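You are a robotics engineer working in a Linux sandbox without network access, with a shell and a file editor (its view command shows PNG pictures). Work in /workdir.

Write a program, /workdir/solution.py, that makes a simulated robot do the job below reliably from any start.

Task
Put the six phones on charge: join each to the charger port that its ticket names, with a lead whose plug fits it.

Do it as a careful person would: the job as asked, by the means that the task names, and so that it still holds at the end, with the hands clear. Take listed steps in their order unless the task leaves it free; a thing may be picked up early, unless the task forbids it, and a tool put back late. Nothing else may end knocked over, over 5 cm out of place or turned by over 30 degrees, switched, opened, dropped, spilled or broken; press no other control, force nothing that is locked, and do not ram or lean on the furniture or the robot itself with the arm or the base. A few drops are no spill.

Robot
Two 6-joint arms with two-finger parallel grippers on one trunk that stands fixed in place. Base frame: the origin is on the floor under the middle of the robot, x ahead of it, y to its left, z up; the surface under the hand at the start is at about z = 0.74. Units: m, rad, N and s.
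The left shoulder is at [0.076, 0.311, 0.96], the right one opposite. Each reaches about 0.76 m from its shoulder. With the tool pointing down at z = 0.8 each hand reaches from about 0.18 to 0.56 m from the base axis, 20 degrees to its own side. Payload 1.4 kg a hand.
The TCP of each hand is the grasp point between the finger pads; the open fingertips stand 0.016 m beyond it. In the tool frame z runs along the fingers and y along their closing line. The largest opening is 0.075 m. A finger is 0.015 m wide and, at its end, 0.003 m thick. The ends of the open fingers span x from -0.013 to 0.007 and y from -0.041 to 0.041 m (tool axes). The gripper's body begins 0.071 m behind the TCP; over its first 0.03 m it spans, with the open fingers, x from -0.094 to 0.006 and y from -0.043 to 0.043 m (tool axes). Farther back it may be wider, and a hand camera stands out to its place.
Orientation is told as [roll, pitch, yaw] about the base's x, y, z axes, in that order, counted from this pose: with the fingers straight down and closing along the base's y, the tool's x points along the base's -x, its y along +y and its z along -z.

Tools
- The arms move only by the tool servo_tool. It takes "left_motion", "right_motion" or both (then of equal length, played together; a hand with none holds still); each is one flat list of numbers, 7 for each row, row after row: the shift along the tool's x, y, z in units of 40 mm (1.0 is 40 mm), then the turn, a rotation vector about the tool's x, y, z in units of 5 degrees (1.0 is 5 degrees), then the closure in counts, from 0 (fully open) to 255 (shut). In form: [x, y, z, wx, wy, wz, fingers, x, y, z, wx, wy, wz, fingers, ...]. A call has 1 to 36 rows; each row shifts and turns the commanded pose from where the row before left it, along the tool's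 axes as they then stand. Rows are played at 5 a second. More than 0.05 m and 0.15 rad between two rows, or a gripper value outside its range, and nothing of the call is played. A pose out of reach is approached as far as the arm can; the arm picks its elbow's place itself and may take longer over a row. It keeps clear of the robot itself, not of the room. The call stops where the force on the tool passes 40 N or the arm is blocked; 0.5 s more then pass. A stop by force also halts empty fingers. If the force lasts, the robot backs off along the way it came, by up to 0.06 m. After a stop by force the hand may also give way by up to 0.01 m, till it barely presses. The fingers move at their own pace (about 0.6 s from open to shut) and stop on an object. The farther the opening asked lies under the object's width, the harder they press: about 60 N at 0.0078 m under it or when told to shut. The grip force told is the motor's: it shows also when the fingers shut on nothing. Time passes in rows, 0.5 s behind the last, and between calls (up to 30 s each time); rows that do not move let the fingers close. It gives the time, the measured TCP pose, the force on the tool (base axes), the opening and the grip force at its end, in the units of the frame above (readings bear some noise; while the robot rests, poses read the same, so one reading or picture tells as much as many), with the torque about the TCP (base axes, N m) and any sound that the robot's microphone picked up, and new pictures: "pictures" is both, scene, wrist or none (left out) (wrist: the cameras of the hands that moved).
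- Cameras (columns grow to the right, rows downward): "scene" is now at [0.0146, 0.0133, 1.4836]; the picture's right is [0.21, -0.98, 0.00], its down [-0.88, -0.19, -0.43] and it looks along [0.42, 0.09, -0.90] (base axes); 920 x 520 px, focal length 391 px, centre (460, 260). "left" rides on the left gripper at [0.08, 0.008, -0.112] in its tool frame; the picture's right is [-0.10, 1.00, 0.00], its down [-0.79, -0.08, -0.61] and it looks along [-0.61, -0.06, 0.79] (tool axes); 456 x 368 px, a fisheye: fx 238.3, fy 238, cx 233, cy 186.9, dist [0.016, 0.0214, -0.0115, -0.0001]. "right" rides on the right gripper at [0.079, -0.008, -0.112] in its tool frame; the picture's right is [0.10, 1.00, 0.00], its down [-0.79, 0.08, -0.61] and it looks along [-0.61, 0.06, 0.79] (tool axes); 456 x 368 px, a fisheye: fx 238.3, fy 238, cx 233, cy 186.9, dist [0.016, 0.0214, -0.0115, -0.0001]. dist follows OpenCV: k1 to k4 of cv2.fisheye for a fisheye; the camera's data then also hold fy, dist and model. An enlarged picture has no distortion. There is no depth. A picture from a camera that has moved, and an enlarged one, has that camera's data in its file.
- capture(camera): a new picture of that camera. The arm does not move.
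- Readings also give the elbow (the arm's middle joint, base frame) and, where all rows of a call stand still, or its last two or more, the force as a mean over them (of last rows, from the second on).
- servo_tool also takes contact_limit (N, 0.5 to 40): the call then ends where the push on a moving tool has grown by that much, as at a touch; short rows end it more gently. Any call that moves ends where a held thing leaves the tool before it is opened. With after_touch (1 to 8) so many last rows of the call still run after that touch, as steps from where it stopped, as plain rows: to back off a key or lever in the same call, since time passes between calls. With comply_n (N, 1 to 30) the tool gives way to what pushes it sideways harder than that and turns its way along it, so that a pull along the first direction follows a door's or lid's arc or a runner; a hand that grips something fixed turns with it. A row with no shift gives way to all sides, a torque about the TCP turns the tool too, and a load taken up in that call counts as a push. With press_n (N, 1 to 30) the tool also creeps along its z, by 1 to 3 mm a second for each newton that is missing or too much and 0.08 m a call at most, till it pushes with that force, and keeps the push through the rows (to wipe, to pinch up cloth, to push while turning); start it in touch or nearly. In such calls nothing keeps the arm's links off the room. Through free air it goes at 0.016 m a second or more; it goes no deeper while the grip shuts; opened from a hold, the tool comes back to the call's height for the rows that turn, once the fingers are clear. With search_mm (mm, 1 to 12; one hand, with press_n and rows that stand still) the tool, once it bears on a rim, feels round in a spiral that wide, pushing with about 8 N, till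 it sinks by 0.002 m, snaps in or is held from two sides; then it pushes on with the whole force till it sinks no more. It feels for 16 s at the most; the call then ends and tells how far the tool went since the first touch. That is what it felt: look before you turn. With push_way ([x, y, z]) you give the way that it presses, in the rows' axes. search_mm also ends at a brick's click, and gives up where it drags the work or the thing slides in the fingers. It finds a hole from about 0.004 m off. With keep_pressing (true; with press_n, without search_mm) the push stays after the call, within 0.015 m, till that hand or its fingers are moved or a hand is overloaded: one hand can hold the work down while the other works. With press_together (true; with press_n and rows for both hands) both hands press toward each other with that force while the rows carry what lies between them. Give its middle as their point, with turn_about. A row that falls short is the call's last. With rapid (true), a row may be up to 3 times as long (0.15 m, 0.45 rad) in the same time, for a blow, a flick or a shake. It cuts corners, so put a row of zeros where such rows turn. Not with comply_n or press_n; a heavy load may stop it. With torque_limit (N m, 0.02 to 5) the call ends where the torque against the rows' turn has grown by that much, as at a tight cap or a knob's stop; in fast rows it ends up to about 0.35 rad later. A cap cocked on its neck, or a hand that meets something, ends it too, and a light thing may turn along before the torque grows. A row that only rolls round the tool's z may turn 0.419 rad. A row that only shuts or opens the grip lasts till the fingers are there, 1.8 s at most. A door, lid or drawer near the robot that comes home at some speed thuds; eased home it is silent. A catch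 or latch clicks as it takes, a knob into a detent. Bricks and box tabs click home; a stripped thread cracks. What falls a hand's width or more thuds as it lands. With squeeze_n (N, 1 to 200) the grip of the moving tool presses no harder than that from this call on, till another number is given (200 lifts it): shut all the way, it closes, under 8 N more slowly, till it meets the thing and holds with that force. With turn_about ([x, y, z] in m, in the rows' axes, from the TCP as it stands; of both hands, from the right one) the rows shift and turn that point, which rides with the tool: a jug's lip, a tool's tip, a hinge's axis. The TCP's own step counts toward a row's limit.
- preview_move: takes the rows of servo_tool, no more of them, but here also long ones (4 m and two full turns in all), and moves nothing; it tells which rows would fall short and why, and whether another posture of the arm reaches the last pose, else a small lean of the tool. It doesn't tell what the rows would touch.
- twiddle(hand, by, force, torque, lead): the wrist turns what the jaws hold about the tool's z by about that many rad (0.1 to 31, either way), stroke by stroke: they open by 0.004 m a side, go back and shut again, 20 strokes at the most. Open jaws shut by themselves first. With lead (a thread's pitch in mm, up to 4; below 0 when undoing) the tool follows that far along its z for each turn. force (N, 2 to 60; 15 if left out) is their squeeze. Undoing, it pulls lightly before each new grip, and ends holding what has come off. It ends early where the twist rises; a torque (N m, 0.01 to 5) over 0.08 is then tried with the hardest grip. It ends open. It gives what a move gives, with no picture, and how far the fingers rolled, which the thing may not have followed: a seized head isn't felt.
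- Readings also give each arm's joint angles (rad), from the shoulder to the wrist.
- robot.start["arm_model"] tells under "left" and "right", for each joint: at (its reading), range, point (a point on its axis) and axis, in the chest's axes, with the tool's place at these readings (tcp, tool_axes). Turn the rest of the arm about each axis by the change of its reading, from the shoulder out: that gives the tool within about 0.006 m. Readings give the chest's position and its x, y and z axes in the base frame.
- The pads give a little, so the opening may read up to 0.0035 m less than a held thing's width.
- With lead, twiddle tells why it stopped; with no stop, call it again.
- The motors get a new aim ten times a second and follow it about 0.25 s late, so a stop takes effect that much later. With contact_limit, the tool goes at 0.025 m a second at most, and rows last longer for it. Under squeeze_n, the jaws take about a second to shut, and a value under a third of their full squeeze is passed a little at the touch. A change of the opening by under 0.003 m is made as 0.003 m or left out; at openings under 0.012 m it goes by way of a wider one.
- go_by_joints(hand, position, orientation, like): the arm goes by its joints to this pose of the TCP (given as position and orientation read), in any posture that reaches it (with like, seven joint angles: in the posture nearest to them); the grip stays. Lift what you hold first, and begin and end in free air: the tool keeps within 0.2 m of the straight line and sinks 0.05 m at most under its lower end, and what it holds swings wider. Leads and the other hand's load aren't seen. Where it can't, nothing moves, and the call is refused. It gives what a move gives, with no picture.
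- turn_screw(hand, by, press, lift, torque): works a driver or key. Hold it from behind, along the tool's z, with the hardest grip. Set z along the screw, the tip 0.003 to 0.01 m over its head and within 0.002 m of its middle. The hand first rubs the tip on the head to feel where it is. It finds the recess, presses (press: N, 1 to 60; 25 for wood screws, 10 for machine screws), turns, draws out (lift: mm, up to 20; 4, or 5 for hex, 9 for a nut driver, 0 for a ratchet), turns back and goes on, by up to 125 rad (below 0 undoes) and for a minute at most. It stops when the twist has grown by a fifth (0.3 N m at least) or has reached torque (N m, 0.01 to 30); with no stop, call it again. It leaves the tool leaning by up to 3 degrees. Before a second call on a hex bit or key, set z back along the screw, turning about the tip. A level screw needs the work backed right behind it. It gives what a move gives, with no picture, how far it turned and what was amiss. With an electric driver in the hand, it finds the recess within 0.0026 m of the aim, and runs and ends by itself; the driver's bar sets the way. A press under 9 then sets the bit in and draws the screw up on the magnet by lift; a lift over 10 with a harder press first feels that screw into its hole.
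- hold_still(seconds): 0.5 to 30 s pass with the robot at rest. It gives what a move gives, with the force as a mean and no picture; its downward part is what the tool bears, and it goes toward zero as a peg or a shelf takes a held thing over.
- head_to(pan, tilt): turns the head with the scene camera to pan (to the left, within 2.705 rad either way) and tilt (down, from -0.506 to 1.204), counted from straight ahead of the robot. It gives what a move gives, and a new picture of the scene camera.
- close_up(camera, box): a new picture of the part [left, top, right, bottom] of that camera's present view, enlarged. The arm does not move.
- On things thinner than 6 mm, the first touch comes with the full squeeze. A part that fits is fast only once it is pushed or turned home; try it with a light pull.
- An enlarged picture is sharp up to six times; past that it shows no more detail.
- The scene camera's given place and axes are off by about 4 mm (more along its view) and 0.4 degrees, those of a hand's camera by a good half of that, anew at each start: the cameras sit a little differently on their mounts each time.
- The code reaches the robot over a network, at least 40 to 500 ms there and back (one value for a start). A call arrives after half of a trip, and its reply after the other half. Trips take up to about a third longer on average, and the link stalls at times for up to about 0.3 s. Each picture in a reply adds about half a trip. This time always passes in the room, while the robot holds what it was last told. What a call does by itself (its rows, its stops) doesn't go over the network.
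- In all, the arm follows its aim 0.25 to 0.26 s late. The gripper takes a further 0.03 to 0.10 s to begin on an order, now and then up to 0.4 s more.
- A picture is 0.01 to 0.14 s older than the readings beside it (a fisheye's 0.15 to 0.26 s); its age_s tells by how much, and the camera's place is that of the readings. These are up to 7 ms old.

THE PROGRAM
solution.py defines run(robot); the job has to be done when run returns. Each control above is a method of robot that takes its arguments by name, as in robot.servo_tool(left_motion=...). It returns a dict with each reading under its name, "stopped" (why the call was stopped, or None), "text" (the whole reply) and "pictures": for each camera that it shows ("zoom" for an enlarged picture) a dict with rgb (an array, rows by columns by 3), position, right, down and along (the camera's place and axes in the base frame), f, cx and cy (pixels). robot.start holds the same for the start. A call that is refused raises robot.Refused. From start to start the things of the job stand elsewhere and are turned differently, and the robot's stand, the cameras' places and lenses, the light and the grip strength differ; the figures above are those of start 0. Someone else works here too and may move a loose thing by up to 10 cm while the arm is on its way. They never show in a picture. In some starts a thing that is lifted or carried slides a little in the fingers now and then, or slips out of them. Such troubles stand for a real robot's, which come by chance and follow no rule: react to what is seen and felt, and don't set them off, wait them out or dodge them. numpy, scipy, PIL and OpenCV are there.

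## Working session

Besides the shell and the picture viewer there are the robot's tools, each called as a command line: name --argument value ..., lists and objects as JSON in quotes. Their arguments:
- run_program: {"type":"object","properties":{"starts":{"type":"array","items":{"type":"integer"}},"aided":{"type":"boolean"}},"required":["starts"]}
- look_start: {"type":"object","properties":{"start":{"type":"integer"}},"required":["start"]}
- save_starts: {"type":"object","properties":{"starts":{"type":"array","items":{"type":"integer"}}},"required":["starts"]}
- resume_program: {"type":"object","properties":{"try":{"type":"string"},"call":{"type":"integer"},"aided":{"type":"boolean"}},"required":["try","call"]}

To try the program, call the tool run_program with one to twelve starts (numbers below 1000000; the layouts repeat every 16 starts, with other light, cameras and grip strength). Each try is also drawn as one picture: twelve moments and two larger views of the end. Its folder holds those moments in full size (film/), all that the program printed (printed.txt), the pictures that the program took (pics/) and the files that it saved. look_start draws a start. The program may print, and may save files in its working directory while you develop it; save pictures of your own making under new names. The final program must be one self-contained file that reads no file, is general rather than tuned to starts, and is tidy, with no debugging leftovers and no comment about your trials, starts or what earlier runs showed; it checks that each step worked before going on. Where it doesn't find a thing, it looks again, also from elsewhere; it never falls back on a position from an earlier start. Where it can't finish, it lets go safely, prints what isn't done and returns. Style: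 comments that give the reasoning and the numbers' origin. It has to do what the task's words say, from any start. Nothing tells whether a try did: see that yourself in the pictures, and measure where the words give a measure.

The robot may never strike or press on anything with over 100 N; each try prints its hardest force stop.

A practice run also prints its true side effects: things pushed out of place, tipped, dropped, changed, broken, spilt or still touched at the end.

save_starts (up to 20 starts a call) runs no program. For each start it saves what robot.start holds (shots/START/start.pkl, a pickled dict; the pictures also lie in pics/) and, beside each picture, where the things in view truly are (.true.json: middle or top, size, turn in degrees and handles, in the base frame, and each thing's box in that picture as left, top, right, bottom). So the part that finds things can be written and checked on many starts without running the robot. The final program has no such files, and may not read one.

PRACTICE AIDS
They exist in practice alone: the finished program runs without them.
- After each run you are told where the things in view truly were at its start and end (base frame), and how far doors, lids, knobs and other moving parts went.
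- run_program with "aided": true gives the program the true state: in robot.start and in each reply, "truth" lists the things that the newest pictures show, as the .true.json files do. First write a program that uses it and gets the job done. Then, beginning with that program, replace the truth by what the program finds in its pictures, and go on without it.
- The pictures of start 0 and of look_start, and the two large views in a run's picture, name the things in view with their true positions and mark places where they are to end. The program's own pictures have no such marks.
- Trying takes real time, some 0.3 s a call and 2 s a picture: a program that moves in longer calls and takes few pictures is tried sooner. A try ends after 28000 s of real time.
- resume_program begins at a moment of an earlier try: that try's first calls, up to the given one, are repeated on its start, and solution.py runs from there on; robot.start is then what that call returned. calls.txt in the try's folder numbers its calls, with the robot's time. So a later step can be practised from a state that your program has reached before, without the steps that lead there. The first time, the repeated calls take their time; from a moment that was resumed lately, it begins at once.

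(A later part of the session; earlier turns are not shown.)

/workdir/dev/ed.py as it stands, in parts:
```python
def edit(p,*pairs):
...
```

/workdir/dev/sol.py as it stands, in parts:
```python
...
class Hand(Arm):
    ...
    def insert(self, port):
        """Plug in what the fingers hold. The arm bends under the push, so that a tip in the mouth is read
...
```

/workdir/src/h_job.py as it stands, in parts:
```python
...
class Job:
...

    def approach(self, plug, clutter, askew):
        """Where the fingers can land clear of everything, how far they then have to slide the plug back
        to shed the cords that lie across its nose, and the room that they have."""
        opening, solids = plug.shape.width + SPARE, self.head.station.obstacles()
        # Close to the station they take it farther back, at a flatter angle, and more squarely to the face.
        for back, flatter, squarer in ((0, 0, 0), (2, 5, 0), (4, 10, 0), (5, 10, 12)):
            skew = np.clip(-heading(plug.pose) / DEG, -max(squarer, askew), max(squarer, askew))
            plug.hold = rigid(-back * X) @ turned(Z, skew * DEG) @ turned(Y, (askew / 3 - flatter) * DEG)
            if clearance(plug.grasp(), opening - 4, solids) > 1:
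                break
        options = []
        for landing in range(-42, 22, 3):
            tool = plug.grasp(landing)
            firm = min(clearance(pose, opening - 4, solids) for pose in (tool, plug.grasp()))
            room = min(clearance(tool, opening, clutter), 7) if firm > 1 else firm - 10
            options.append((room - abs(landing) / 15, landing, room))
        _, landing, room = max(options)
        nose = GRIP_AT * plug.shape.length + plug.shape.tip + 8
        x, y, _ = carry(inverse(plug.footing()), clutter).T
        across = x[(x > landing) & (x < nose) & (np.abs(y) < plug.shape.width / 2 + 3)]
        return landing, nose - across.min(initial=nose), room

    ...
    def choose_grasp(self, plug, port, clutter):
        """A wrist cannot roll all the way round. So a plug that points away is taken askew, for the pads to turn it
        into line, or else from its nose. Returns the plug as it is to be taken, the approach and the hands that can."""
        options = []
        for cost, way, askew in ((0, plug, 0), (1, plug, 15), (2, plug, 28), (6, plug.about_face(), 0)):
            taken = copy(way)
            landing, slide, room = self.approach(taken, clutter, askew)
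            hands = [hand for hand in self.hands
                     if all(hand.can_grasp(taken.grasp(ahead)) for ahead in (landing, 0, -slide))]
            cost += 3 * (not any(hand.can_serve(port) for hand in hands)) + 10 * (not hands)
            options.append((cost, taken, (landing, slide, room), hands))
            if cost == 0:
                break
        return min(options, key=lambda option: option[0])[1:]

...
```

```bash
cd /workdir && cat src/e_arm.py src/f_table.py
```

```text
# ---------------------------------------------------------------- the arms

JOINTS = [0, 1, 3, 4, 5, 6]  # the third entry of the readings is no joint
FINGERS_DOWN = np.diag([-1.0, 1, -1])
# How far friction and sag leave each joint behind its command, going up and going down (rad).
LAG_UP = np.array([0.0065, 0.019, 0.011, 0.017, 0.012, 0.009])
LAG_DOWN = np.array([0.005, 0.027, 0.014, 0.014, 0.012, 0.008])
STIFFNESS = 1000 * np.array([80, 80, 80, 10, 10, 10.0])  # of the joints' servos, measured (N mm/rad)
FULL_OPENING = 75.0
FINGERTIP = np.array([5.8, 0, 16.0])  # the fingers end at their rear edge (tool frame)
# A finger is a wedge with a flat back at x = 6.5: its front edge and its thickness at four levels of z.
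FINGER = np.array([(1, 3.6, 16), (-22, 8.5, -3), (-30, 13, -14), (-85, 45, -70)])
# What sets the true hand off the read one: the joints' zeros and scales, their play, the arm's foot
# and the camera's mount. The spreads add up to the millimetres and degrees that the task states.
ZERO, SCALE, PLAY, FOOT, MOUNT = (slice(k, k + 6) for k in range(0, 30, 6))
ERROR_SPREAD = np.r_[np.array([0.6, 0.9, 0.9, 2.2, 2.0, 3.0]) * DEG, [0.015] * 6, [0.002] * 3, [0.003] * 3,
                     [7.0] * 3, [1.0 * DEG] * 3, [2.3] * 3, [0.25 * DEG] * 3]
MIDDLE_POSTURE = np.array([0, 0.9, 1.6, 0.5, 1.57, 0])


def hand_pose(point, yaw, tilt):
    """A tool pose with the fingers tilted forward from straight down, then turned about the vertical."""
    return rigid(point) @ turned(Z, yaw) @ turned(Y, -tilt) @ rigid(turn=FINGERS_DOWN)


def clearance(tool, opening, points):
    """How far points stay outside the two fingers and the gap between them."""
    x, y, z = carry(inverse(tool), points).T
    front, thick = (np.interp(-z, -FINGER[:, 2], FINGER[:, k]) for k in (0, 1))
    return np.max([front - x, x - 6.5, np.abs(y) - opening / 2 - thick, z - 16], axis=0).min(initial=np.inf)


class Chain:
    """An arm's kinematics in the base frame, as its readings have them."""

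    def __init__(self, start, side):
        model = start["arm_model"][side]
        chest = rigid(1000 * np.array(start["chest position"]),
                      Rotation.from_matrix(np.transpose(start["chest axes"])).as_matrix())
        axes = np.array(model["axis"])[JOINTS] @ chest[:3, :3].T
        self.axes = axes / np.linalg.norm(axes, axis=1, keepdims=True)
        self.points = carry(chest, 1000 * np.array(model["point"])[JOINTS])
        self.rest = np.array(model["at"])[JOINTS]
        self.limits = np.array(model["range"])[JOINTS]
        self.tool = chest @ rigid(1000 * np.array(model["tcp"]),
                                  Rotation.from_matrix(np.transpose(model["tool_axes"])).as_matrix())

    def forward(self, joints):
        """The tool's pose and its Jacobian."""
        pose, axes, points = np.eye(4), [], []
        turns = Rotation.from_rotvec(self.axes * (joints - self.rest)[:, None]).as_matrix()
        for axis, point, turn in zip(self.axes, self.points, turns):
            axes.append(pose[:3, :3] @ axis)
            points.append(carry(pose, point))
            pose = pose @ rigid(point - turn @ point, turn)
        pose = pose @ self.tool
        return pose, np.vstack([np.cross(axes, pose[:3, 3] - np.array(points)).T, np.transpose(axes)])

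    def solve(self, goal, joints):
        """The joints nearest to the given ones that put the tool at the goal, or None."""
        for _ in range(25):
            pose, jacobian = self.forward(joints)
            error = np.r_[goal[:3, 3] - pose[:3, 3], as_six(goal @ inverse(pose))[3:]]
            step = np.linalg.lstsq(jacobian, error, rcond=None)[0]
            if np.abs(step).max() < 1e-6:
                return joints
            joints = np.clip(joints + step * min(1, 0.4 / np.abs(step).max()), *self.limits.T)
        return None


class Arm:
    """One arm, moved in the station frame. A Kalman filter learns from every picture of the station
    how the true hand differs from the read one; moves lead the goal by the joints' known lag."""

    def __init__(self, robot, side):
        self.robot, self.side = robot, side
        self.sign = 1 if side == "left" else -1
        self.chain = Chain(robot.start, side)
        self.foot = np.eye(4)  # the base frame in the station frame
        self.forget()
        self.joints = self.chain.rest
        self.heard = Counter()
        self.read(robot.start)
        self.command = self.reading
        self.closure = 0.0
        self.lens = robot.start["pictures"][side]
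        self.mount = inverse(self.reading) @ camera_pose(self.lens)

    def forget(self):
        self.errors, self.doubt = np.zeros(30), np.diag(ERROR_SPREAD ** 2)

    def read(self, reply):
        turn = Rotation.from_euler("xyz", reply[self.side + "_orientation"]).as_matrix() @ FINGERS_DOWN
        self.opening, self.squeeze = 1000 * reply[self.side + "_grip_width"], reply[self.side + "_grasp_force"]
        self.heard.update(sound for sound in ("snap", "pop") if sound in str(reply.get("heard")))
        if reply.get("heard"): DBG('heard', reply["heard"])
        self.follow(rigid(1000 * np.array(reply[self.side + "_position"]), turn),
                    np.array(reply[self.side + "_joint angles"])[JOINTS])

    def follow(self, reading, roughly):
        self.reading = reading
        joints = self.chain.solve(reading, roughly)  # the pose is told more finely than the angles
        joints = roughly if joints is None else joints
        # What a picture showed of a joint's play fades as that joint moves on.
        fade = np.ones(30)
        fade[PLAY] = np.exp(-np.abs(joints - self.joints) / 0.015)
        self.errors = self.errors * fade
        self.doubt = self.doubt * np.outer(fade, fade) + np.diag((1 - fade ** 2) * ERROR_SPREAD ** 2)
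        self.joints = joints

    def base(self, errors):
        shoulder = self.chain.points[0]
        return self.foot @ rigid(shoulder) @ motion(errors[FOOT]) @ rigid(-shoulder)

    def true_pose(self, errors):
        joints = self.joints + errors[ZERO] + errors[PLAY] + errors[SCALE] * (self.joints - MIDDLE_POSTURE)
        return self.base(errors) @ self.chain.forward(joints)[0]

    @property
    def pose(self):
        return self.true_pose(self.errors)

    def joints_for(self, goal, near=None):
        """The readings at which the true tool is at a goal, or None if it is out of reach."""
        errors = self.errors
        joints = self.chain.solve(inverse(self.base(errors)) @ goal, MIDDLE_POSTURE if near is None else near)
        if joints is None:
            return None
        return (joints - errors[ZERO] - errors[PLAY] + errors[SCALE] * MIDDLE_POSTURE) / (1 + errors[SCALE])

    def reaches(self, goal, bend=0.5):
        """Whether the goal leaves every joint room to correct and to push, and the elbow bent by so much."""
        joints = self.joints_for(goal)
        return joints is not None and joints[2] > bend and np.abs(joints - self.chain.limits.T).min() > 0.12

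    def play(self, commands, hold=1):
        """Run through commanded poses (base frame). Returns whether no stop ended it."""
        rows = []
        for command in commands:
            six = as_six(inverse(self.command) @ command)
            count = int(max(np.linalg.norm(six[:3]) / 48, np.linalg.norm(six[3:]) / 0.145)) + 1  # a row's limits
            for k in range(count, 0, -1):
                following = between(self.command, command, 1 / k)
                six = as_six(inverse(self.command) @ following)
                rows.append([*(six[:3] / 40), *(six[3:] / (5 * DEG)), self.closure])
                self.command = following
        rows += [[0] * 6 + [self.closure]] * hold
        for k in range(0, len(rows), 36):
            motion_rows = np.ravel(rows[k:k + 36]).astype(float).tolist()
            reply = self.robot.servo_tool(**{self.side + "_motion": motion_rows})
            self.read(reply)
            if reply["stopped"]:
                DBG('stopped:', reply["stopped"])
                self.command = self.reading  # a stop drops what was commanded
                return False
        return True

    def lead(self, joints, travel):
        """The joint commands that leave the arm at `joints` after this travel."""
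        way = np.clip(travel / 0.003, -1, 1)
        return joints + (LAG_UP - LAG_DOWN) / 2 + way * (LAG_UP + LAG_DOWN) / 2

    def move(self, *goals, speed=30.0, hold=3):
        """Take the true tool through the goals along straight lines, at about so many mm a row.
        It slows down towards the end, as the links ring after a sudden stop."""
        commands, pose, joints = [], self.pose, self.joints
        for goal in goals:
            six = as_six(inverse(pose) @ goal)
            count = int(max(np.linalg.norm(six[:3]) / speed, np.linalg.norm(six[3:]) / 0.11)) + 1
            parts = np.arange(1, count + 1) / count
            if goal is goals[-1]:
                parts = np.r_[parts[:-1], 1 - np.array([0.5, 0.2, 0.05, 0]) / count]
            for part, share in zip(parts, np.diff(parts, prepend=0)):
                following = self.joints_for(between(pose, goal, part), joints)
                if following is None:
                    raise Setback("out of reach")
                commands.append(self.chain.forward(self.lead(following, (following - joints) / share))[0])
                joints = following
            pose = goal
        if not self.play(commands, hold):
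            raise Setback("the arm was stopped")
        # A free arm settles within 11 mm. It is so soft that a snag shows here long before it shows in the force.
        if hold and np.linalg.norm(self.pose[:3, 3] - pose[:3, 3]) > 15:
            raise Setback("the arm was held back")

    def press(self, goals, point, forces, towards=None, hold=0):
        """Lean on something at a point of the tool with one force after the other, at one goal or at one
        for each. Each joint is commanded past the goal by what its soft servo needs for its share of the
        force, and by its lag on the way from the present pose to the goal, or on to another pose."""
        commands = []
        for goal, force in zip(np.broadcast_to(goals, (len(forces), 4, 4)), forces):
            joints, aim = (self.joints_for(pose, self.joints) for pose in (goal, goal if towards is None else towards))
            if joints is None or aim is None:
                raise Setback("out of reach")
            pose, jacobian = self.chain.forward(joints)
            load = force @ self.foot[:3, :3]
            torques = np.r_[load, np.cross(pose[:3, :3] @ point, load)] @ jacobian
            commands.append(self.chain.forward(self.lead(joints, aim - self.joints) + torques / STIFFNESS)[0])
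        return self.play(commands, hold)

    def grip(self, opening):
        self.closure = float(np.clip(255 * (1 - opening / FULL_OPENING), 0, 255))
        self.play([], hold=2)

    def jump(self, pose):
        """Go to a pose in free air (base frame). Unlike rows, this sets the command outright."""
        angles = Rotation.from_matrix(pose[:3, :3] @ FINGERS_DOWN).as_euler("xyz")
        joints = self.chain.solve(pose, MIDDLE_POSTURE)
        joints = self.joints if joints is None else joints
        try:
            reply = self.robot.go_by_joints(hand=self.side, position=(pose[:3, 3] / 1000).tolist(),
                                            orientation=angles.tolist(), like=np.insert(joints, 2, 0).tolist())
        except self.robot.Refused:
            DBG('NOTE refused')
            self.play([pose], hold=2)
            return
        self.read(reply)
        if reply["stopped"]: DBG('stopped:', reply["stopped"])
        self.command = self.reading if reply["stopped"] else pose

    def park(self):
        """High and to the side, where the head camera sees past the arm."""
        self.jump(hand_pose((250, 500 * self.sign, 1000), 0, 0))

    def camera(self, errors):
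        return self.true_pose(errors) @ self.mount @ motion(errors[MOUNT])

    def look(self, point, width):
        """An enlarged picture from the hand's camera that is about so many mm wide at a point."""
        seen = carry(inverse(self.camera(self.errors)), point)
        lens, size = self.lens, np.array(self.lens["rgb"].shape[1::-1])
        angle = np.arctan2(np.linalg.norm(seen[:2]), seen[2])
        radius = lens["f"] * angle * (1 + np.dot(lens["dist"], angle ** np.arange(2, 10, 2)))
        middle = (lens["cx"], lens["cy"]) + radius * seen[:2] / np.linalg.norm(seen[:2])
        half = np.clip(lens["f"] * np.arctan(width / 2 / np.linalg.norm(seen)), size[0] / 12, size[1] / 2)
        middle = np.clip(middle, half, size - half)
        reply = self.robot.close_up(camera=self.side, box=[int(v) for v in np.r_[middle - half, middle + half]])
        view = View(reply["pictures"]["zoom"])
        self.follow(view.told @ inverse(self.mount), self.joints)
        view.pose = self.camera(self.errors)
        return view

    def fingers(self, spare=0.5):
        """Convex solids that hold the two fingers, with so many mm to spare (station frame)."""
        pose, solids = self.pose, []
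        for sign in (1, -1):
            levels = [corners((front, 6.5), sign * (self.opening / 2 + np.array([0.5 - spare, thick + spare])), [z])
                      for front, thick, z in FINGER + np.outer((1, 0, 0, 0), Z * spare)]
            solids += [carry(pose, np.vstack(levels[k:k + 2])) for k in range(3)]
        return solids

    def locate(self, view, station, hidden=(), least=25, least_share=0.55):
        """Correct the arm's model by the station's edges in a picture just taken, if enough of them fit."""
        before = self.camera(self.errors)
        slopes = np.transpose([as_six(self.camera(self.errors + step) @ inverse(before)) / 1e-5
                               for step in 1e-5 * np.eye(30)])
        doubt = slopes @ self.doubt @ slopes.T
        spare = 0.5 if self.doubt[MOUNT, MOUNT][0, 0] < 1 else 4  # wider till the camera's mount is known
        left, count, share = station.locate(view, doubt, self.fingers(spare) + list(hidden))
        good = count >= least and share > least_share
        if good:
            gain = self.doubt @ slopes.T @ np.linalg.inv(doubt)
            for _ in range(3):  # the first corrections are too large to be linear
                self.errors = self.errors + gain @ as_six(view.pose @ inverse(self.camera(self.errors)))
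            self.doubt = self.doubt - gain @ (doubt - left) @ gain.T
        view.pose = self.camera(self.errors)
        SHOW('locate', self, view, station, hidden, before, doubt, count, share)
        return good

    def find_fingertips(self, view):
        """Correct the camera's mount by where the dark fingertips end before a light ground."""
        misses, slopes = [], []
        for sign in (1, -1):
            tip = FINGERTIP + Y * sign * (self.opening / 2 + 2.15)
            down = np.cross(Y, tip - self.mount[:3, 3])
            down /= np.linalg.norm(down)
            grid = lattice(np.arange(-14, 9, 0.1), np.arange(-11, 11, 0.1), 0)
            points = tip + grid[..., :1] * down + grid[..., 1:2] * Y
            grey = flatten([view], carry(self.pose, points)).mean(2)
            dark = cv2.morphologyEx((grey < np.percentile(grey, [3, 70]).mean()).astype(np.uint8),
                                    cv2.MORPH_OPEN, np.ones((12, 12)))
            labels, _ = ndimage.label(dark)
            if not labels[0].any():
                return False
            rows, columns = np.nonzero(labels == np.bincount(labels[0])[1:].argmax() + 1)
            end = columns[rows > rows.max() - 10]
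            SHOW('image', 'tip', np.dstack([grey] * 3) + 40 * (labels > 0)[..., None] * X)
            if rows.max() > len(grey) - 10 or not 20 < np.ptp(end) < 60:  # the end is 3 mm thick
                return False
            found = points[rows.max(), int(end.mean())]
            for way in (down, Y):
                across = np.cross(np.cross(tip - self.mount[:3, 3], way), tip - self.mount[:3, 3])
                across /= np.linalg.norm(across)
                misses.append(across @ (tip - found))
                lever, across = carry(inverse(self.mount), tip), across @ self.mount[:3, :3]
                slopes.append(np.r_[np.zeros(MOUNT.start), across, np.cross(lever, across)])
        slopes = np.array(slopes)
        gain = self.doubt @ slopes.T @ np.linalg.inv(slopes @ self.doubt @ slopes.T + 0.15 ** 2 * np.eye(4))
        self.errors, self.doubt = self.errors + gain @ misses, self.doubt - gain @ slopes @ self.doubt
        DBG('tips', self.side, np.array(misses), 'mount', self.errors[MOUNT][:3], self.errors[MOUNT][3:] / DEG)
        return True


# ---------------------------------------------------------------- what lies on the mat

GRIP_AT = 0.65   # where the fingertips take a plug's body, as a share of its length from the front
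TILT = 30 * DEG  # forward, so that the hand reaches the ports and its fingers clear the charger's top


def grasp_pose(footing):
    """The tool pose with the fingertips on either side of a place, in line with its heading."""
    return footing @ hand_pose((0, 0, 0), 0, TILT) @ rigid(-FINGERTIP)


class Plug:
    def __init__(self, colour, kind, pose, quality=0.0):
        self.colour, self.kind, self.shape, self.pose = colour, kind, SHAPES[kind], pose
        self.quality = quality  # of the sighting: 1.5 for a plug in plain view, under 1 for a mere stretch of cord
        self.hold = np.eye(4)   # how the grasp is to differ from the usual one

    @property
    def middle(self):
        return carry(self.pose, self.shape.middle)

    def __str__(self):
        return f"{self.colour} {self.kind} plug"

    def about_face(self):
        """The same body taken for a plug that points the other way."""
        return Plug(self.colour, self.kind, self.pose @ rigid(-self.shape.length * X) @ turned(Z, np.pi), self.quality)

    @property
    def pitch(self):
        """How far its nose points down."""
        return -np.arcsin(self.pose[2, 0])

    def footing(self):
        """The place where the fingertips are to close on it, with its heading: on the mat, unless
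        the plug is higher up than the error of a sighting can account for."""
        spot = carry(self.pose, -GRIP_AT * self.shape.length * X) - Z * self.shape.height / 2
        return rigid(spot * (1, 1, spot[2] > 3)) @ turned(Z, heading(self.pose))

    def grasp(self, ahead=0):
        """The tool pose that takes it, or one that lies so much farther ahead. It follows a marked pitch."""
        dip = np.clip(self.pitch - np.clip(self.pitch, -6 * DEG, 6 * DEG), -8 * DEG, 25 * DEG)
        return grasp_pose(self.footing() @ rigid(ahead * X) @ self.hold @ turned(Y, dip))


class Table:
    """The mat as the head camera sees it now: a plan of 1 mm cells with a mask for each lead."""

    PLAN = lattice(np.arange(-404.0, -4), np.arange(-560.0, 560), 5)

    def __init__(self, views, station):
        self.views, self.station = views, station
        self.eye = views[0].pose[:3, 3]
        image = flatten(views, self.PLAN)
        usual = np.median(image[200:, 200:-200][image[200:, 200:-200].any(2)], axis=0)
        # The table's wooden edge has the colour of a lead: keep to the hull of the mat's largest patch.
        ratio = image / usual
        plain = (np.abs(ratio @ OPPONENTS) < 0.13 * ratio.mean(2)) & (np.abs(ratio.mean(2) - 1) < 0.35)
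        plain = cv2.morphologyEx(plain.astype(np.uint8), cv2.MORPH_OPEN, np.ones((5, 5)))
        labels, _ = ndimage.label(cv2.morphologyEx(plain, cv2.MORPH_CLOSE, np.ones((9, 9))))
        patch = (labels == np.bincount(labels.ravel())[1:].argmax() + 1).astype(np.uint8)
        ground = cv2.fillConvexPoly(patch, cv2.convexHull(cv2.findNonZero(patch)), 1) * image.any(2)
        # The light is uneven, so the mat's colour is taken locally, as the median over 6 cm.
        coarse = np.where((ground * plain)[..., None], image, usual)[2::4, 2::4].astype(np.uint8)
        self.mat = cv2.resize(cv2.blur(cv2.medianBlur(coarse, 15).astype(np.float32), (5, 5)), ground.shape[::-1])
        # Along the station's foot runs a band of shade, which is not to be taken for the black lead.
        band = (image / self.mat)[-40:].mean(2)
        self.mat[-40:] *= np.clip(ndimage.median_filter(band, (1, 81)), 0.55, 1)[..., None]
        self.masks = {colour: (likeness(image / self.mat, colour) * ground).astype(np.float32) for colour in COLOURS}
        for port in station.phones:  # the cradles are as dark as a lead
            self.masks["black"][(self.PLAN[..., 0] > -13) & (np.abs(self.PLAN[..., 1] - port.place[1]) < 55)] = 0
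        self.covered = np.max(list(self.masks.values()), axis=0)
        for port in station.filled():
            self.masks[port.colour] *= 1 - self.hidden_by(carry(rigid(port.place), SHAPES[port.kind].hull))
        self.cords = {colour: self.points(colour) for colour in COLOURS}

    def at_height(self, points, heights):
        """Points moved along the head camera's lines of sight."""
        return self.eye + (points - self.eye) * ((heights - self.eye[2]) / (points[..., 2] - self.eye[2]))[..., None]

    def cells(self, points):
        """Column and row at which the plan shows points."""
        return (self.at_height(points, self.PLAN[0, 0, 2]) - self.PLAN[0, 0])[..., 1::-1]

    def hidden_by(self, solid):
        mask = np.zeros(self.PLAN.shape[:2], np.uint8)
        return cv2.fillConvexPoly(mask, cv2.convexHull(self.cells(solid).round().astype(np.int32)), 1)

    def tidied(self, colour):
        """A lead's mask without specks."""
        mask = self.masks[colour] > 0.5
        if colour == "black":  # the shadows at the foot of the station and of the other leads are as dark
            others = np.max([self.masks[other] for other in COLOURS if other != colour], axis=0) > 0.5
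            mask &= ~ndimage.binary_dilation(others, np.ones((9, 9))) & (self.PLAN[..., 0] < -24)
        labels, _ = ndimage.label(ndimage.binary_opening(mask, np.ones((2, 2))))
        return (labels > 0) & (np.bincount(labels.ravel())[labels] > 30)

    def points(self, colour):
        """Points 2 mm apart all over a lead. From a port its cord hangs out some 15 cm before it meets the mat."""
        points = self.PLAN[::2, ::2][self.tidied(colour)[::2, ::2]]
        ports = [port.place for port in self.station.filled() if port.colour == colour]
        if not ports:
            return points
        distance = np.linalg.norm((points[:, None] - ports)[..., :2], axis=2).min(1)
        return self.at_height(points, np.interp(distance, (45, 160), (PORT_HEIGHT, 5)))

    def fit(self, colour, kind, guess, doubt, reaches):
        middle = carry(guess, SHAPES[kind].middle)
        view = max(self.views, key=lambda v: np.minimum(v.project(middle), v.size - v.project(middle)).min())
        mat = sample(self.mat, self.cells(middle)[None, None])[0, 0]
        pose, _, share = fit_plug(view, mat, colour, kind, guess, doubt, reaches)
        return Plug(colour, kind, pose, share)

    def sightings(self, colour, kind):
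        """Where such a plug may lie, the best first. A lead runs on behind its plug, but not before it."""
        shape, found = SHAPES[kind], []
        for score, row, column, yaw in plug_candidates(self.masks[colour], kind)[:10]:
            lying = rigid(self.at_height(self.PLAN[row, column], shape.height / 2)) @ turned(Z, yaw)
            fits = [self.fit(colour, kind, lying @ rigid(X * shift - shape.middle),
                             spread((3, 1.5, 0.3), (3, 2, 6)), (3, 2, 1, 1)) for shift in (-4, 0, 4)]
            plug = max(fits, key=lambda plug: plug.quality)
            behind, before = self.trail(plug), self.trail(plug.about_face())
            plug.quality += 0.5 * score - 0.3 * ramp(behind, 5, 0) - 0.4 * ramp(before, 4, 10)
            found.append(plug)
        return sorted(found, key=lambda plug: -plug.quality)

    def trail(self, plug):
        """At how many of twelve places behind a plug its cord shows."""
        cells = [self.cells(place[:3, 3] + 2 * Z) for place in self.cord_behind(plug, 15)[3:]]
        return sum(sample(self.masks[plug.colour], cell[None, None])[0, 0] for cell in cells)

    def at_port(self, port, colour):
        """The plug that sits or hangs in a port."""
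        doubt = spread((2.5, 0.3, 0.2), (1, 1, 4))
        fits = [self.fit(colour, port.kind, rigid(port.place - X * out), doubt, (3, 2, 1, 1)) for out in (0, 4, 8)]
        return max(fits, key=lambda plug: plug.quality)

    def gapes(self, port):
        """Whether a port is plainly empty. The limits lie midway between what empty and filled ports score."""
        return find_opening(self.views, port.place[1], port.kind, 1.5)[0] > (0.86 if port.kind == "wide" else 0.42)

    def cord_behind(self, plug, count=50):
        """Places 4 mm apart along the cord behind a plug, each heading for the plug. The cord is
        followed through stretches where other leads cover it, or where it runs in the shade of the station's foot."""
        support = np.maximum(self.masks[plug.colour], 0.4 * np.maximum(self.covered, self.PLAN[..., 0] > -14))
        place, places = plug.footing() @ rigid(X * (GRIP_AT - 1) * plug.shape.length), []
        ahead = np.outer(-np.arange(2, 15), X) + 2 * Z
        for _ in range(count):
            ways = [place @ turned(Z, angle) for angle in np.array([0, -6, 6, -12, 12, -20, 20, -28, 28]) * DEG]
            lines = np.array([carry(way, ahead) for way in ways])
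            scores = (sample(support, self.cells(lines)) * (lines[..., 0] < -2)).mean(1)
            if scores.max() < 0.3 or place[0, 3] < -390:
                break
            place = ways[np.argmax(scores - 0.01 * np.arange(len(ways)))] @ rigid(-4 * X)
            places.append(place)
        return places

    def lying_on(self, plug):
        """For each other lead, at how many places 2 mm apart it covers a plug's cord."""
        line = [carry(place, [(0, 0, 2), (2, 0, 2)]) for place in self.cord_behind(plug)] + [[plug.middle] * 2]
        return Counter({colour: np.sum(sample(mask, self.cells(np.array(line))) > 0.7)
                        for colour, mask in self.masks.items() if colour != plug.colour})

    def clutter(self, plug, cord):
        """Points of all leads, as if lying on the mat, but for those of a plug and the cord behind it."""
        own = self.cords[plug.colour]
        seen = carry(inverse(plug.pose), self.at_height(own, np.full(len(own), 5))) - plug.shape.middle
        beyond = np.max(np.abs(seen[:, :2]) - (plug.shape.length / 2 + 8, plug.shape.width / 2 + 5), axis=1)
        apart = beyond > 0
        for place in cord:
            apart &= np.linalg.norm((own - place[:3, 3])[:, :2], axis=1) > 6.5
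        others = [points for colour, points in self.cords.items() if colour != plug.colour]
        flanks = [own[apart & (beyond < 8) & (side * seen[:, 1] > 4)] for side in (1, -1)]
        if min(map(len, flanks)) > 3:  # its own cord crosses the plug, on which it doesn't show
            others.append(np.linspace(*(flank.mean(0) for flank in flanks), 25))
        return np.vstack([own[apart]] + others) * (1, 1, 0) + 3 * Z

    def clear_spots(self, colour, y):
        """Places on the mat for a plug, those first that are free of other leads and near to y."""
        taken = np.max([mask for other, mask in self.masks.items() if other != colour], axis=0) > 0.5
        room = cv2.distanceTransform((~taken).astype(np.uint8), cv2.DIST_L2, 5)
        spots = lattice(np.arange(-184, -99, 12), np.arange(-360, 361, 12), 0).reshape(-1, 3)
        way = np.linalg.norm(spots - (-120, y, 0), axis=1)
        worth = np.minimum(sample(room, self.cells(spots)[None])[0], 30) - 0.1 * way
        return spots[np.argsort(-worth)]
```

```bash
cd /workdir && python3 - <<'EOF'
import sys; sys.path.insert(0,'dev')
from ed import edit
edit('h_job.py',
('''    def approach(self, plug, clutter, askew):
        """Where the fingers can land clear of everything, how far they then have to slide the plug back
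        to shed the cords that lie across its nose, and the room that they have."""''',
'''    def approach(self, plug, clutter, askew, leeway):
        """Where the fingers can land clear of everything, how far they then have to slide the plug back to shed
        the cords that lie across its nose, and the room that they have. A mm of room is worth `leeway` mm of way."""'''),
('options.append((room - abs(landing) / 15, landing, room))','options.append((room - abs(landing) / leeway, landing, room))'),
('''        options = []
        for cost, way, askew in''','''        # Ploughing up to a plug may push it away by its own cord, so some of the later tries come straight down on it.
        options, leeway = [], 1 if self.tries[port] > 3 and self.tries[port] % 2 == 0 else 15
        for cost, way, askew in'''),
('self.approach(taken, clutter, askew)','self.approach(taken, clutter, askew, leeway)'))
EOF
python3 dev/build.py; cat dev/resume.txt; cat dev/resume.py | head -60
```

```text
043s87_346 043s87_298 043s84_235 043s84_701
import sys,time,glob,re; sys.path.insert(0,'/workdir/dev')
import sol,st,dbg
from rec import Rec
def run(robot):
    t=robot.start['time']; names=open('/workdir/dev/resume.txt').read().split()
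    def when(name):
        run,n=name.split('_')
        return next(float(l.split()[1]) for l in open('/workdir/runs/%s/calls.txt'%run.replace('s','_start')) if l.split()[:1]==[n])
    name=min(names,key=lambda name:abs(when(name)-t)); print(name,t,when(name))
    robot=Rec(robot); dbg.install(robot,log=open('log.txt','w')); job=st.load(name,robot); job.letdowns.clear()
    job.work(); sol.DBG('DONE',len(job.head.station.filled()))
```

```bash
cd /workdir && cp dev/resume.py solution.py
```

```text
(no output)
```

resume_program --try "043_start84" --call 701

```text
start 84: the program ran to its end; ended at 1564 s after 381 calls; force stops 0; side effects: none; picture: runs/052_start84/film.png
truly, at the start (base frame, m): white lead middle [0.309, -0.064, 0.742]; white wide plug middle [0.451, -0.047, 0.744], turned -92.0 degrees; white small plug middle [0.45, -0.089, 0.744], turned -92.0 degrees; black lead middle [0.337, 0.281, 0.742]; black wide plug middle [0.479, 0.293, 0.744], turned -94.0 degrees; black pin plug middle [0.481, 0.25, 0.744], turned -94.0 degrees; yellow lead middle [0.315, -0.32, 0.742]; yellow wide plug middle [0.453, -0.284, 0.744], turned -84.0 degrees; yellow small plug middle [0.458, -0.326, 0.744], turned -84.0 degrees; teal lead middle [0.362, 0.137, 0.742]; teal wide plug middle [0.483, 0.213, 0.744], turned -66.0 degrees; teal small plug middle [0.501, 0.175, 0.744], turned -66.0 degrees; pink lead middle [0.294, 0.036, 0.742]; pink wide plug middle [0.434, 0.066, 0.744], turned -87.0 degrees; pink small plug middle [0.437, 0.024, 0.744], turned -87.0 degrees; brown lead middle [0.372, -0.169, 0.742]
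truly, at the end (base frame, m): white lead middle [0.406, -0.019, 0.753]; white wide plug middle [0.531, 0.105, 0.772], turned -90.0 degrees; white small plug middle [0.531, -0.146, 0.772], turned -90.0 degrees; black lead middle [0.423, 0.208, 0.752]; black wide plug middle [0.53, 0.004, 0.772], turned -96.0 degrees; black pin plug middle [0.347, 0.348, 0.751], turned -53.0 degrees; yellow lead middle [0.399, -0.132, 0.753]; yellow wide plug middle [0.53, -0.031, 0.772], turned -90.0 degrees; yellow small plug middle [0.532, -0.234, 0.772], turned -90.0 degrees; teal lead middle [0.446, 0.217, 0.756]; teal wide plug middle [0.53, 0.071, 0.772], turned -89.0 degrees; teal small plug middle [0.531, 0.359, 0.772], turned -90.0 degrees; pink lead middle [0.424, 0.06, 0.751]; pink wide plug middle [0.53, -0.065, 0.772], turned -90.0 degrees; pink small plug middle [0.531, 0.185, 0.772], turned -90.0 degrees; brown lead middle [0.431, -0.142, 0.754]
043s84_701 1091.9 1091.9
```

```bash
cd /workdir && cat runs/052_start84/printed.txt | tail -3; grep -E "MOVE|SETBACK|NOTE|grip|RESULT|see " runs/052_start84/log.txt | cut -c1-150 | head -90
```

```text
043s84_701 1091.9 1091.9
[4] MOVE black pin plug [-140.  141.] 100 phone 2 from the left ['l', 'r'] q1.03 land -9 slide 23 room 7  HOLD0/-28
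[4] NOTE tow right [-128.  112.] [-18. -41.] 6 DANGLE
[11] NOTE tow grip 3.0 6.5
[29] NOTE again left (array([-91., 275.]), 169, 0.98) (array([-48., 225.]), -152, 0.98)
[38] NOTE again right (array([-91., 275.]), 169, 0.98) (array([-48., 225.]), -152, 0.98) (array([-89., 271.]), 171, 1.06)
[38] MOVE black pin plug [-89. 271.] 171 phone 2 from the left ['l'] q1.06 land 0 slide 0 room -1 REVERSED 
[38] NOTE tow left [-52. 278.] [11. 44.] -19 
[45] NOTE tow grip 1.5 0.5
[46] SETBACK the fingers did not close on one cord
[62] NOTE again left (array([-91., 275.]), 160, 0.84) (array([-50., 223.]), -151, 0.98)
[71] NOTE again right (array([-91., 275.]), 160, 0.84) (array([-50., 223.]), -151, 0.98) (array([-91., 272.]), 161, 1.25)
[71] MOVE black pin plug [-91. 272.] 161 phone 2 from the left ['l'] q1.25 land -24 slide 47 room 7 REVERSED 
[75] see black pin plug share 0.34 [ 4.44  4.84 -0.18 -5.54 -4.09 -2.29] first 0.17
[75] SETBACK the black pin plug is not where it was seen
[91] NOTE again left (array([-79., 272.]), -22, 0.78) (array([-48., 224.]), -151, 0.97)
[100] NOTE again right (array([-79., 272.]), -22, 0.78) (array([-48., 224.]), -151, 0.97) (array([-157.,  138.]), 141, 0.86)
[100] MOVE black pin plug [-48. 224.] -151 phone 2 from the left ['l'] q0.97 land 0 slide 0 room 7 REVERSED 
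[104] see black pin plug share 0.00 [0. 0. 0. 0. 0. 0.] first 0.00
[104] SETBACK the black pin plug is not where it was seen
[120] NOTE again left (array([-79., 272.]), -21, 0.85) (array([-150.,  133.]), 93, 0.86)
[129] NOTE again right (array([-79., 272.]), -21, 0.85) (array([-150.,  133.]), 93, 0.86) (array([-86., 272.]), 157, 1.15)
[129] MOVE black pin plug [-86. 272.] 157 phone 2 from the left ['l'] q1.15 land -27 slide 50 room 7 REVERSED 
[133] see black pin plug share 0.50 [-2.25  5.49 -0.76 -0.85 -0.62  5.1 ] first 0.50
[135] see black pin plug share 0.64 [ 1.39  0.39  1.07  0.53  4.01 -4.17] first 0.64
[138] see black pin plug share 0.05 [-2.58  1.14 -1.02 -0.02  0.44  5.09] first 0.05
[138] SETBACK the black pin plug is not where it was seen
[154] NOTE again left (array([-134.,  149.]), 23, 0.83) (array([-35., 257.]), -23, 1.33)
[154] MOVE black pin plug [-35. 257.] -23 phone 2 from the left ['l'] q1.33 land 0 slide 0 room 7  
[158] see black pin plug share 0.37 [-4.29 -6.09 10.36  3.81 23.03 10.32] first 0.32
[160] see black pin plug share 0.20 [-0.35 -0.5  -0.55 -0.34 -0.25 -5.06] first 0.20
[160] SETBACK the black pin plug is not where it was seen
[176] NOTE again left (array([-48., 261.]), -46, 0.77) (array([-53., 268.]), 142, 1.09)
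[176] MOVE black pin plug [-53. 268.] 142 phone 2 from the left ['l'] q1.09 land -24 slide 0 room 7 REVERSED 
[180] see black pin plug share 0.85 [-1.05  0.89 -1.03  0.41 -0.09  0.5 ] first 0.85
[182] see black pin plug share 0.58 [-0.26 -0.69 -0.91 -1.45 -0.7  -0.21] first 0.58
[185] see black pin plug share 0.37 [ 2.97 -1.65  0.76  1.03  0.61 -6.7 ] first 0.37
[188] grip 0.0
[188] SETBACK the fingers closed on something else than the black pin plug
[205] NOTE again left (array([-149.,  135.]), 95, 0.91) (array([-48., 221.]), -151, 0.87)
[214] NOTE again right (array([-149.,  135.]), 95, 0.91) (array([-48., 221.]), -151, 0.87) (array([-27., 231.]), -63, 0.95)
[214] MOVE black pin plug [-27. 231.] -63 phone 2 from the left ['l'] q0.95 land 0 slide 0 room 7  HOLD4/0
[218] see black pin plug share 0.56 [-5.1   2.04 -4.81 -1.95  3.4  -0.32] first 0.52
[220] see black pin plug share 0.77 [ 0.36  1.83  0.47  0.14 -2.99 -1.12] first 0.77
[224] grip 7.2
[228] NOTE handed over
[239] MOVE black pin plug [-120.  292.] -174 phone 2 from the left ['l'] q1.09 land 6 slide 8 room 6 REVERSED 
[243] see black pin plug share 0.87 [ 0.98  0.69  0.25 -0.31 -3.1  -1.56] first 0.87
[245] see black pin plug share 0.75 [ 0.07  0.21 -0.14 -0.61 -2.2  -0.24] first 0.75
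[248] see black pin plug share 0.85 [ 0.01 -0.57  0.32 -0.51 -2.97 -1.68] first 0.85
[251] grip 7.2
[265] MOVE black pin plug [-124.  332.] -137 phone 2 from the left ['l'] q1.24 land 0 slide 0 room -2 REVERSED 
[265] NOTE tow left [-98. 357.] [-13.  79.] 4 DANGLE
[272] NOTE tow grip 2.7 5.2
[281] MOVE black pin plug [-136.  377.] -139 phone 2 from the left ['l'] q1.29 land 0 slide 13 room 7 REVERSED 
[285] see black pin plug share 0.93 [ 1.01  0.1  -0.56 -3.68 -0.19 -0.39] first 0.93
[287] see black pin plug share 0.46 [ 0.77  0.43  0.64 -0.34  1.22 -0.83] first 0.46
[291] grip 7.2
[314] NOTE again left (array([-121.,  377.]), -75, 0.73) (array([-118.,  377.]), -69, 0.95)
[323] NOTE again right (array([-121.,  377.]), -75, 0.73) (array([-118.,  377.]), -69, 0.95) (array([-117.,  371.]), -75, 0.91)
[323] MOVE black pin plug [-118.  377.] -69 phone 2 from the left ['l'] q0.95 land 0 slide 0 room -2  
[327] see black pin plug share 0.78 [ 1.2   0.7   8.03 17.48 -9.6   2.68] first 0.62
[329] see black pin plug share 0.89 [-0.66 -0.03 -0.15  0.3  -1.75  1.14] first 0.89
[330] NOTE propped 5.0
[332] grip 7.2
[338] SETBACK the black pin plug sits badly in the fingers
[349] MOVE black pin plug [-176.  292.] -117 phone 2 from the left ['l'] q1.03 land 0 slide 0 room 7  HOLD0/14
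[349] NOTE tow left [-164.  317.] [-13.  79.] -7 DANGLE
[356] NOTE tow grip 7.6 46.9
[357] SETBACK the fingers did not close on one cord
[364] MOVE black pin plug [-174.  295.] -121 phone 2 from the left ['l'] q1.09 land 0 slide 0 room 7  HOLD0/28
[368] see black pin plug share 0.36 [  0.4    1.7    1.4  -20.6   13.4   20.43] first 0.35
[370] see black pin plug share 0.62 [ 0.49 -0.5   0.59 -0.47  0.25 -2.22] first 0.62
[371] NOTE propped 6.4
[373] grip 0.8
[373] SETBACK the fingers closed on something else than the black pin plug
```

```bash
cd /workdir && cat dev/plans.py | head -30; ls runs/052_start84/ov | grep plan | tr '\n' ' '
```

```text
import sys,glob,cv2,numpy as np
# usage: plans.py cols run:n,n,n run:n ...   (plan pictures, cropped)
ims=[]
for a in sys.argv[2:]:
    run,ns=a.split(':'); d=glob.glob(f'/workdir/runs/{run.replace("s","_start")}')[0]
    fs=sorted(glob.glob(d+'/ov/*_plan.jpg')); num=[int(f.split('/')[-1][:4]) for f in fs]
    for n in map(int,ns.split(',')):
        k=max(i for i,m in enumerate(num) if m<=n); im=cv2.imread(fs[k])[20:340,30:-30].copy()
        cv2.putText(im,f'{run} {num[k]}',(5,310),0,.5,(0,255,255),1); ims.append(im)
c=int(sys.argv[1]); ims+=[ims[0]*0]*(-len(ims)%c)
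cv2.imwrite('/workdir/v/a.png',np.vstack([np.hstack(ims[k:k+c]) for k in range(0,len(ims),c)]))
0004a_plan.jpg 0020a_plan.jpg 0053a_plan.jpg 0082a_plan.jpg 0111a_plan.jpg 0145a_plan.jpg 0167a_plan.jpg 0196a_plan.jpg 0239a_plan.jpg 0265a_plan.jpg 0281a_plan.jpg 0305a_plan.jpg 0349a_plan.jpg 0364a_plan.jpg 0381a_plan.jpg 
```

```bash
cd /workdir && python3 - <<'EOF'
import cv2,glob,numpy as np
fs=sorted(glob.glob('runs/052_start84/ov/*_plan.jpg'))
ims=[]
for f in fs:
    im=cv2.imread(f)[20:300,30:400].copy(); cv2.putText(im,f.split('/')[-1][:4],(5,270),0,.5,(0,255,255),1); ims.append(im)
cv2.imwrite('v/a.png',np.vstack([np.hstack(ims[k:k+5]) for k in range(0,15,5)]))
EOF
```

```text
(no output)
```

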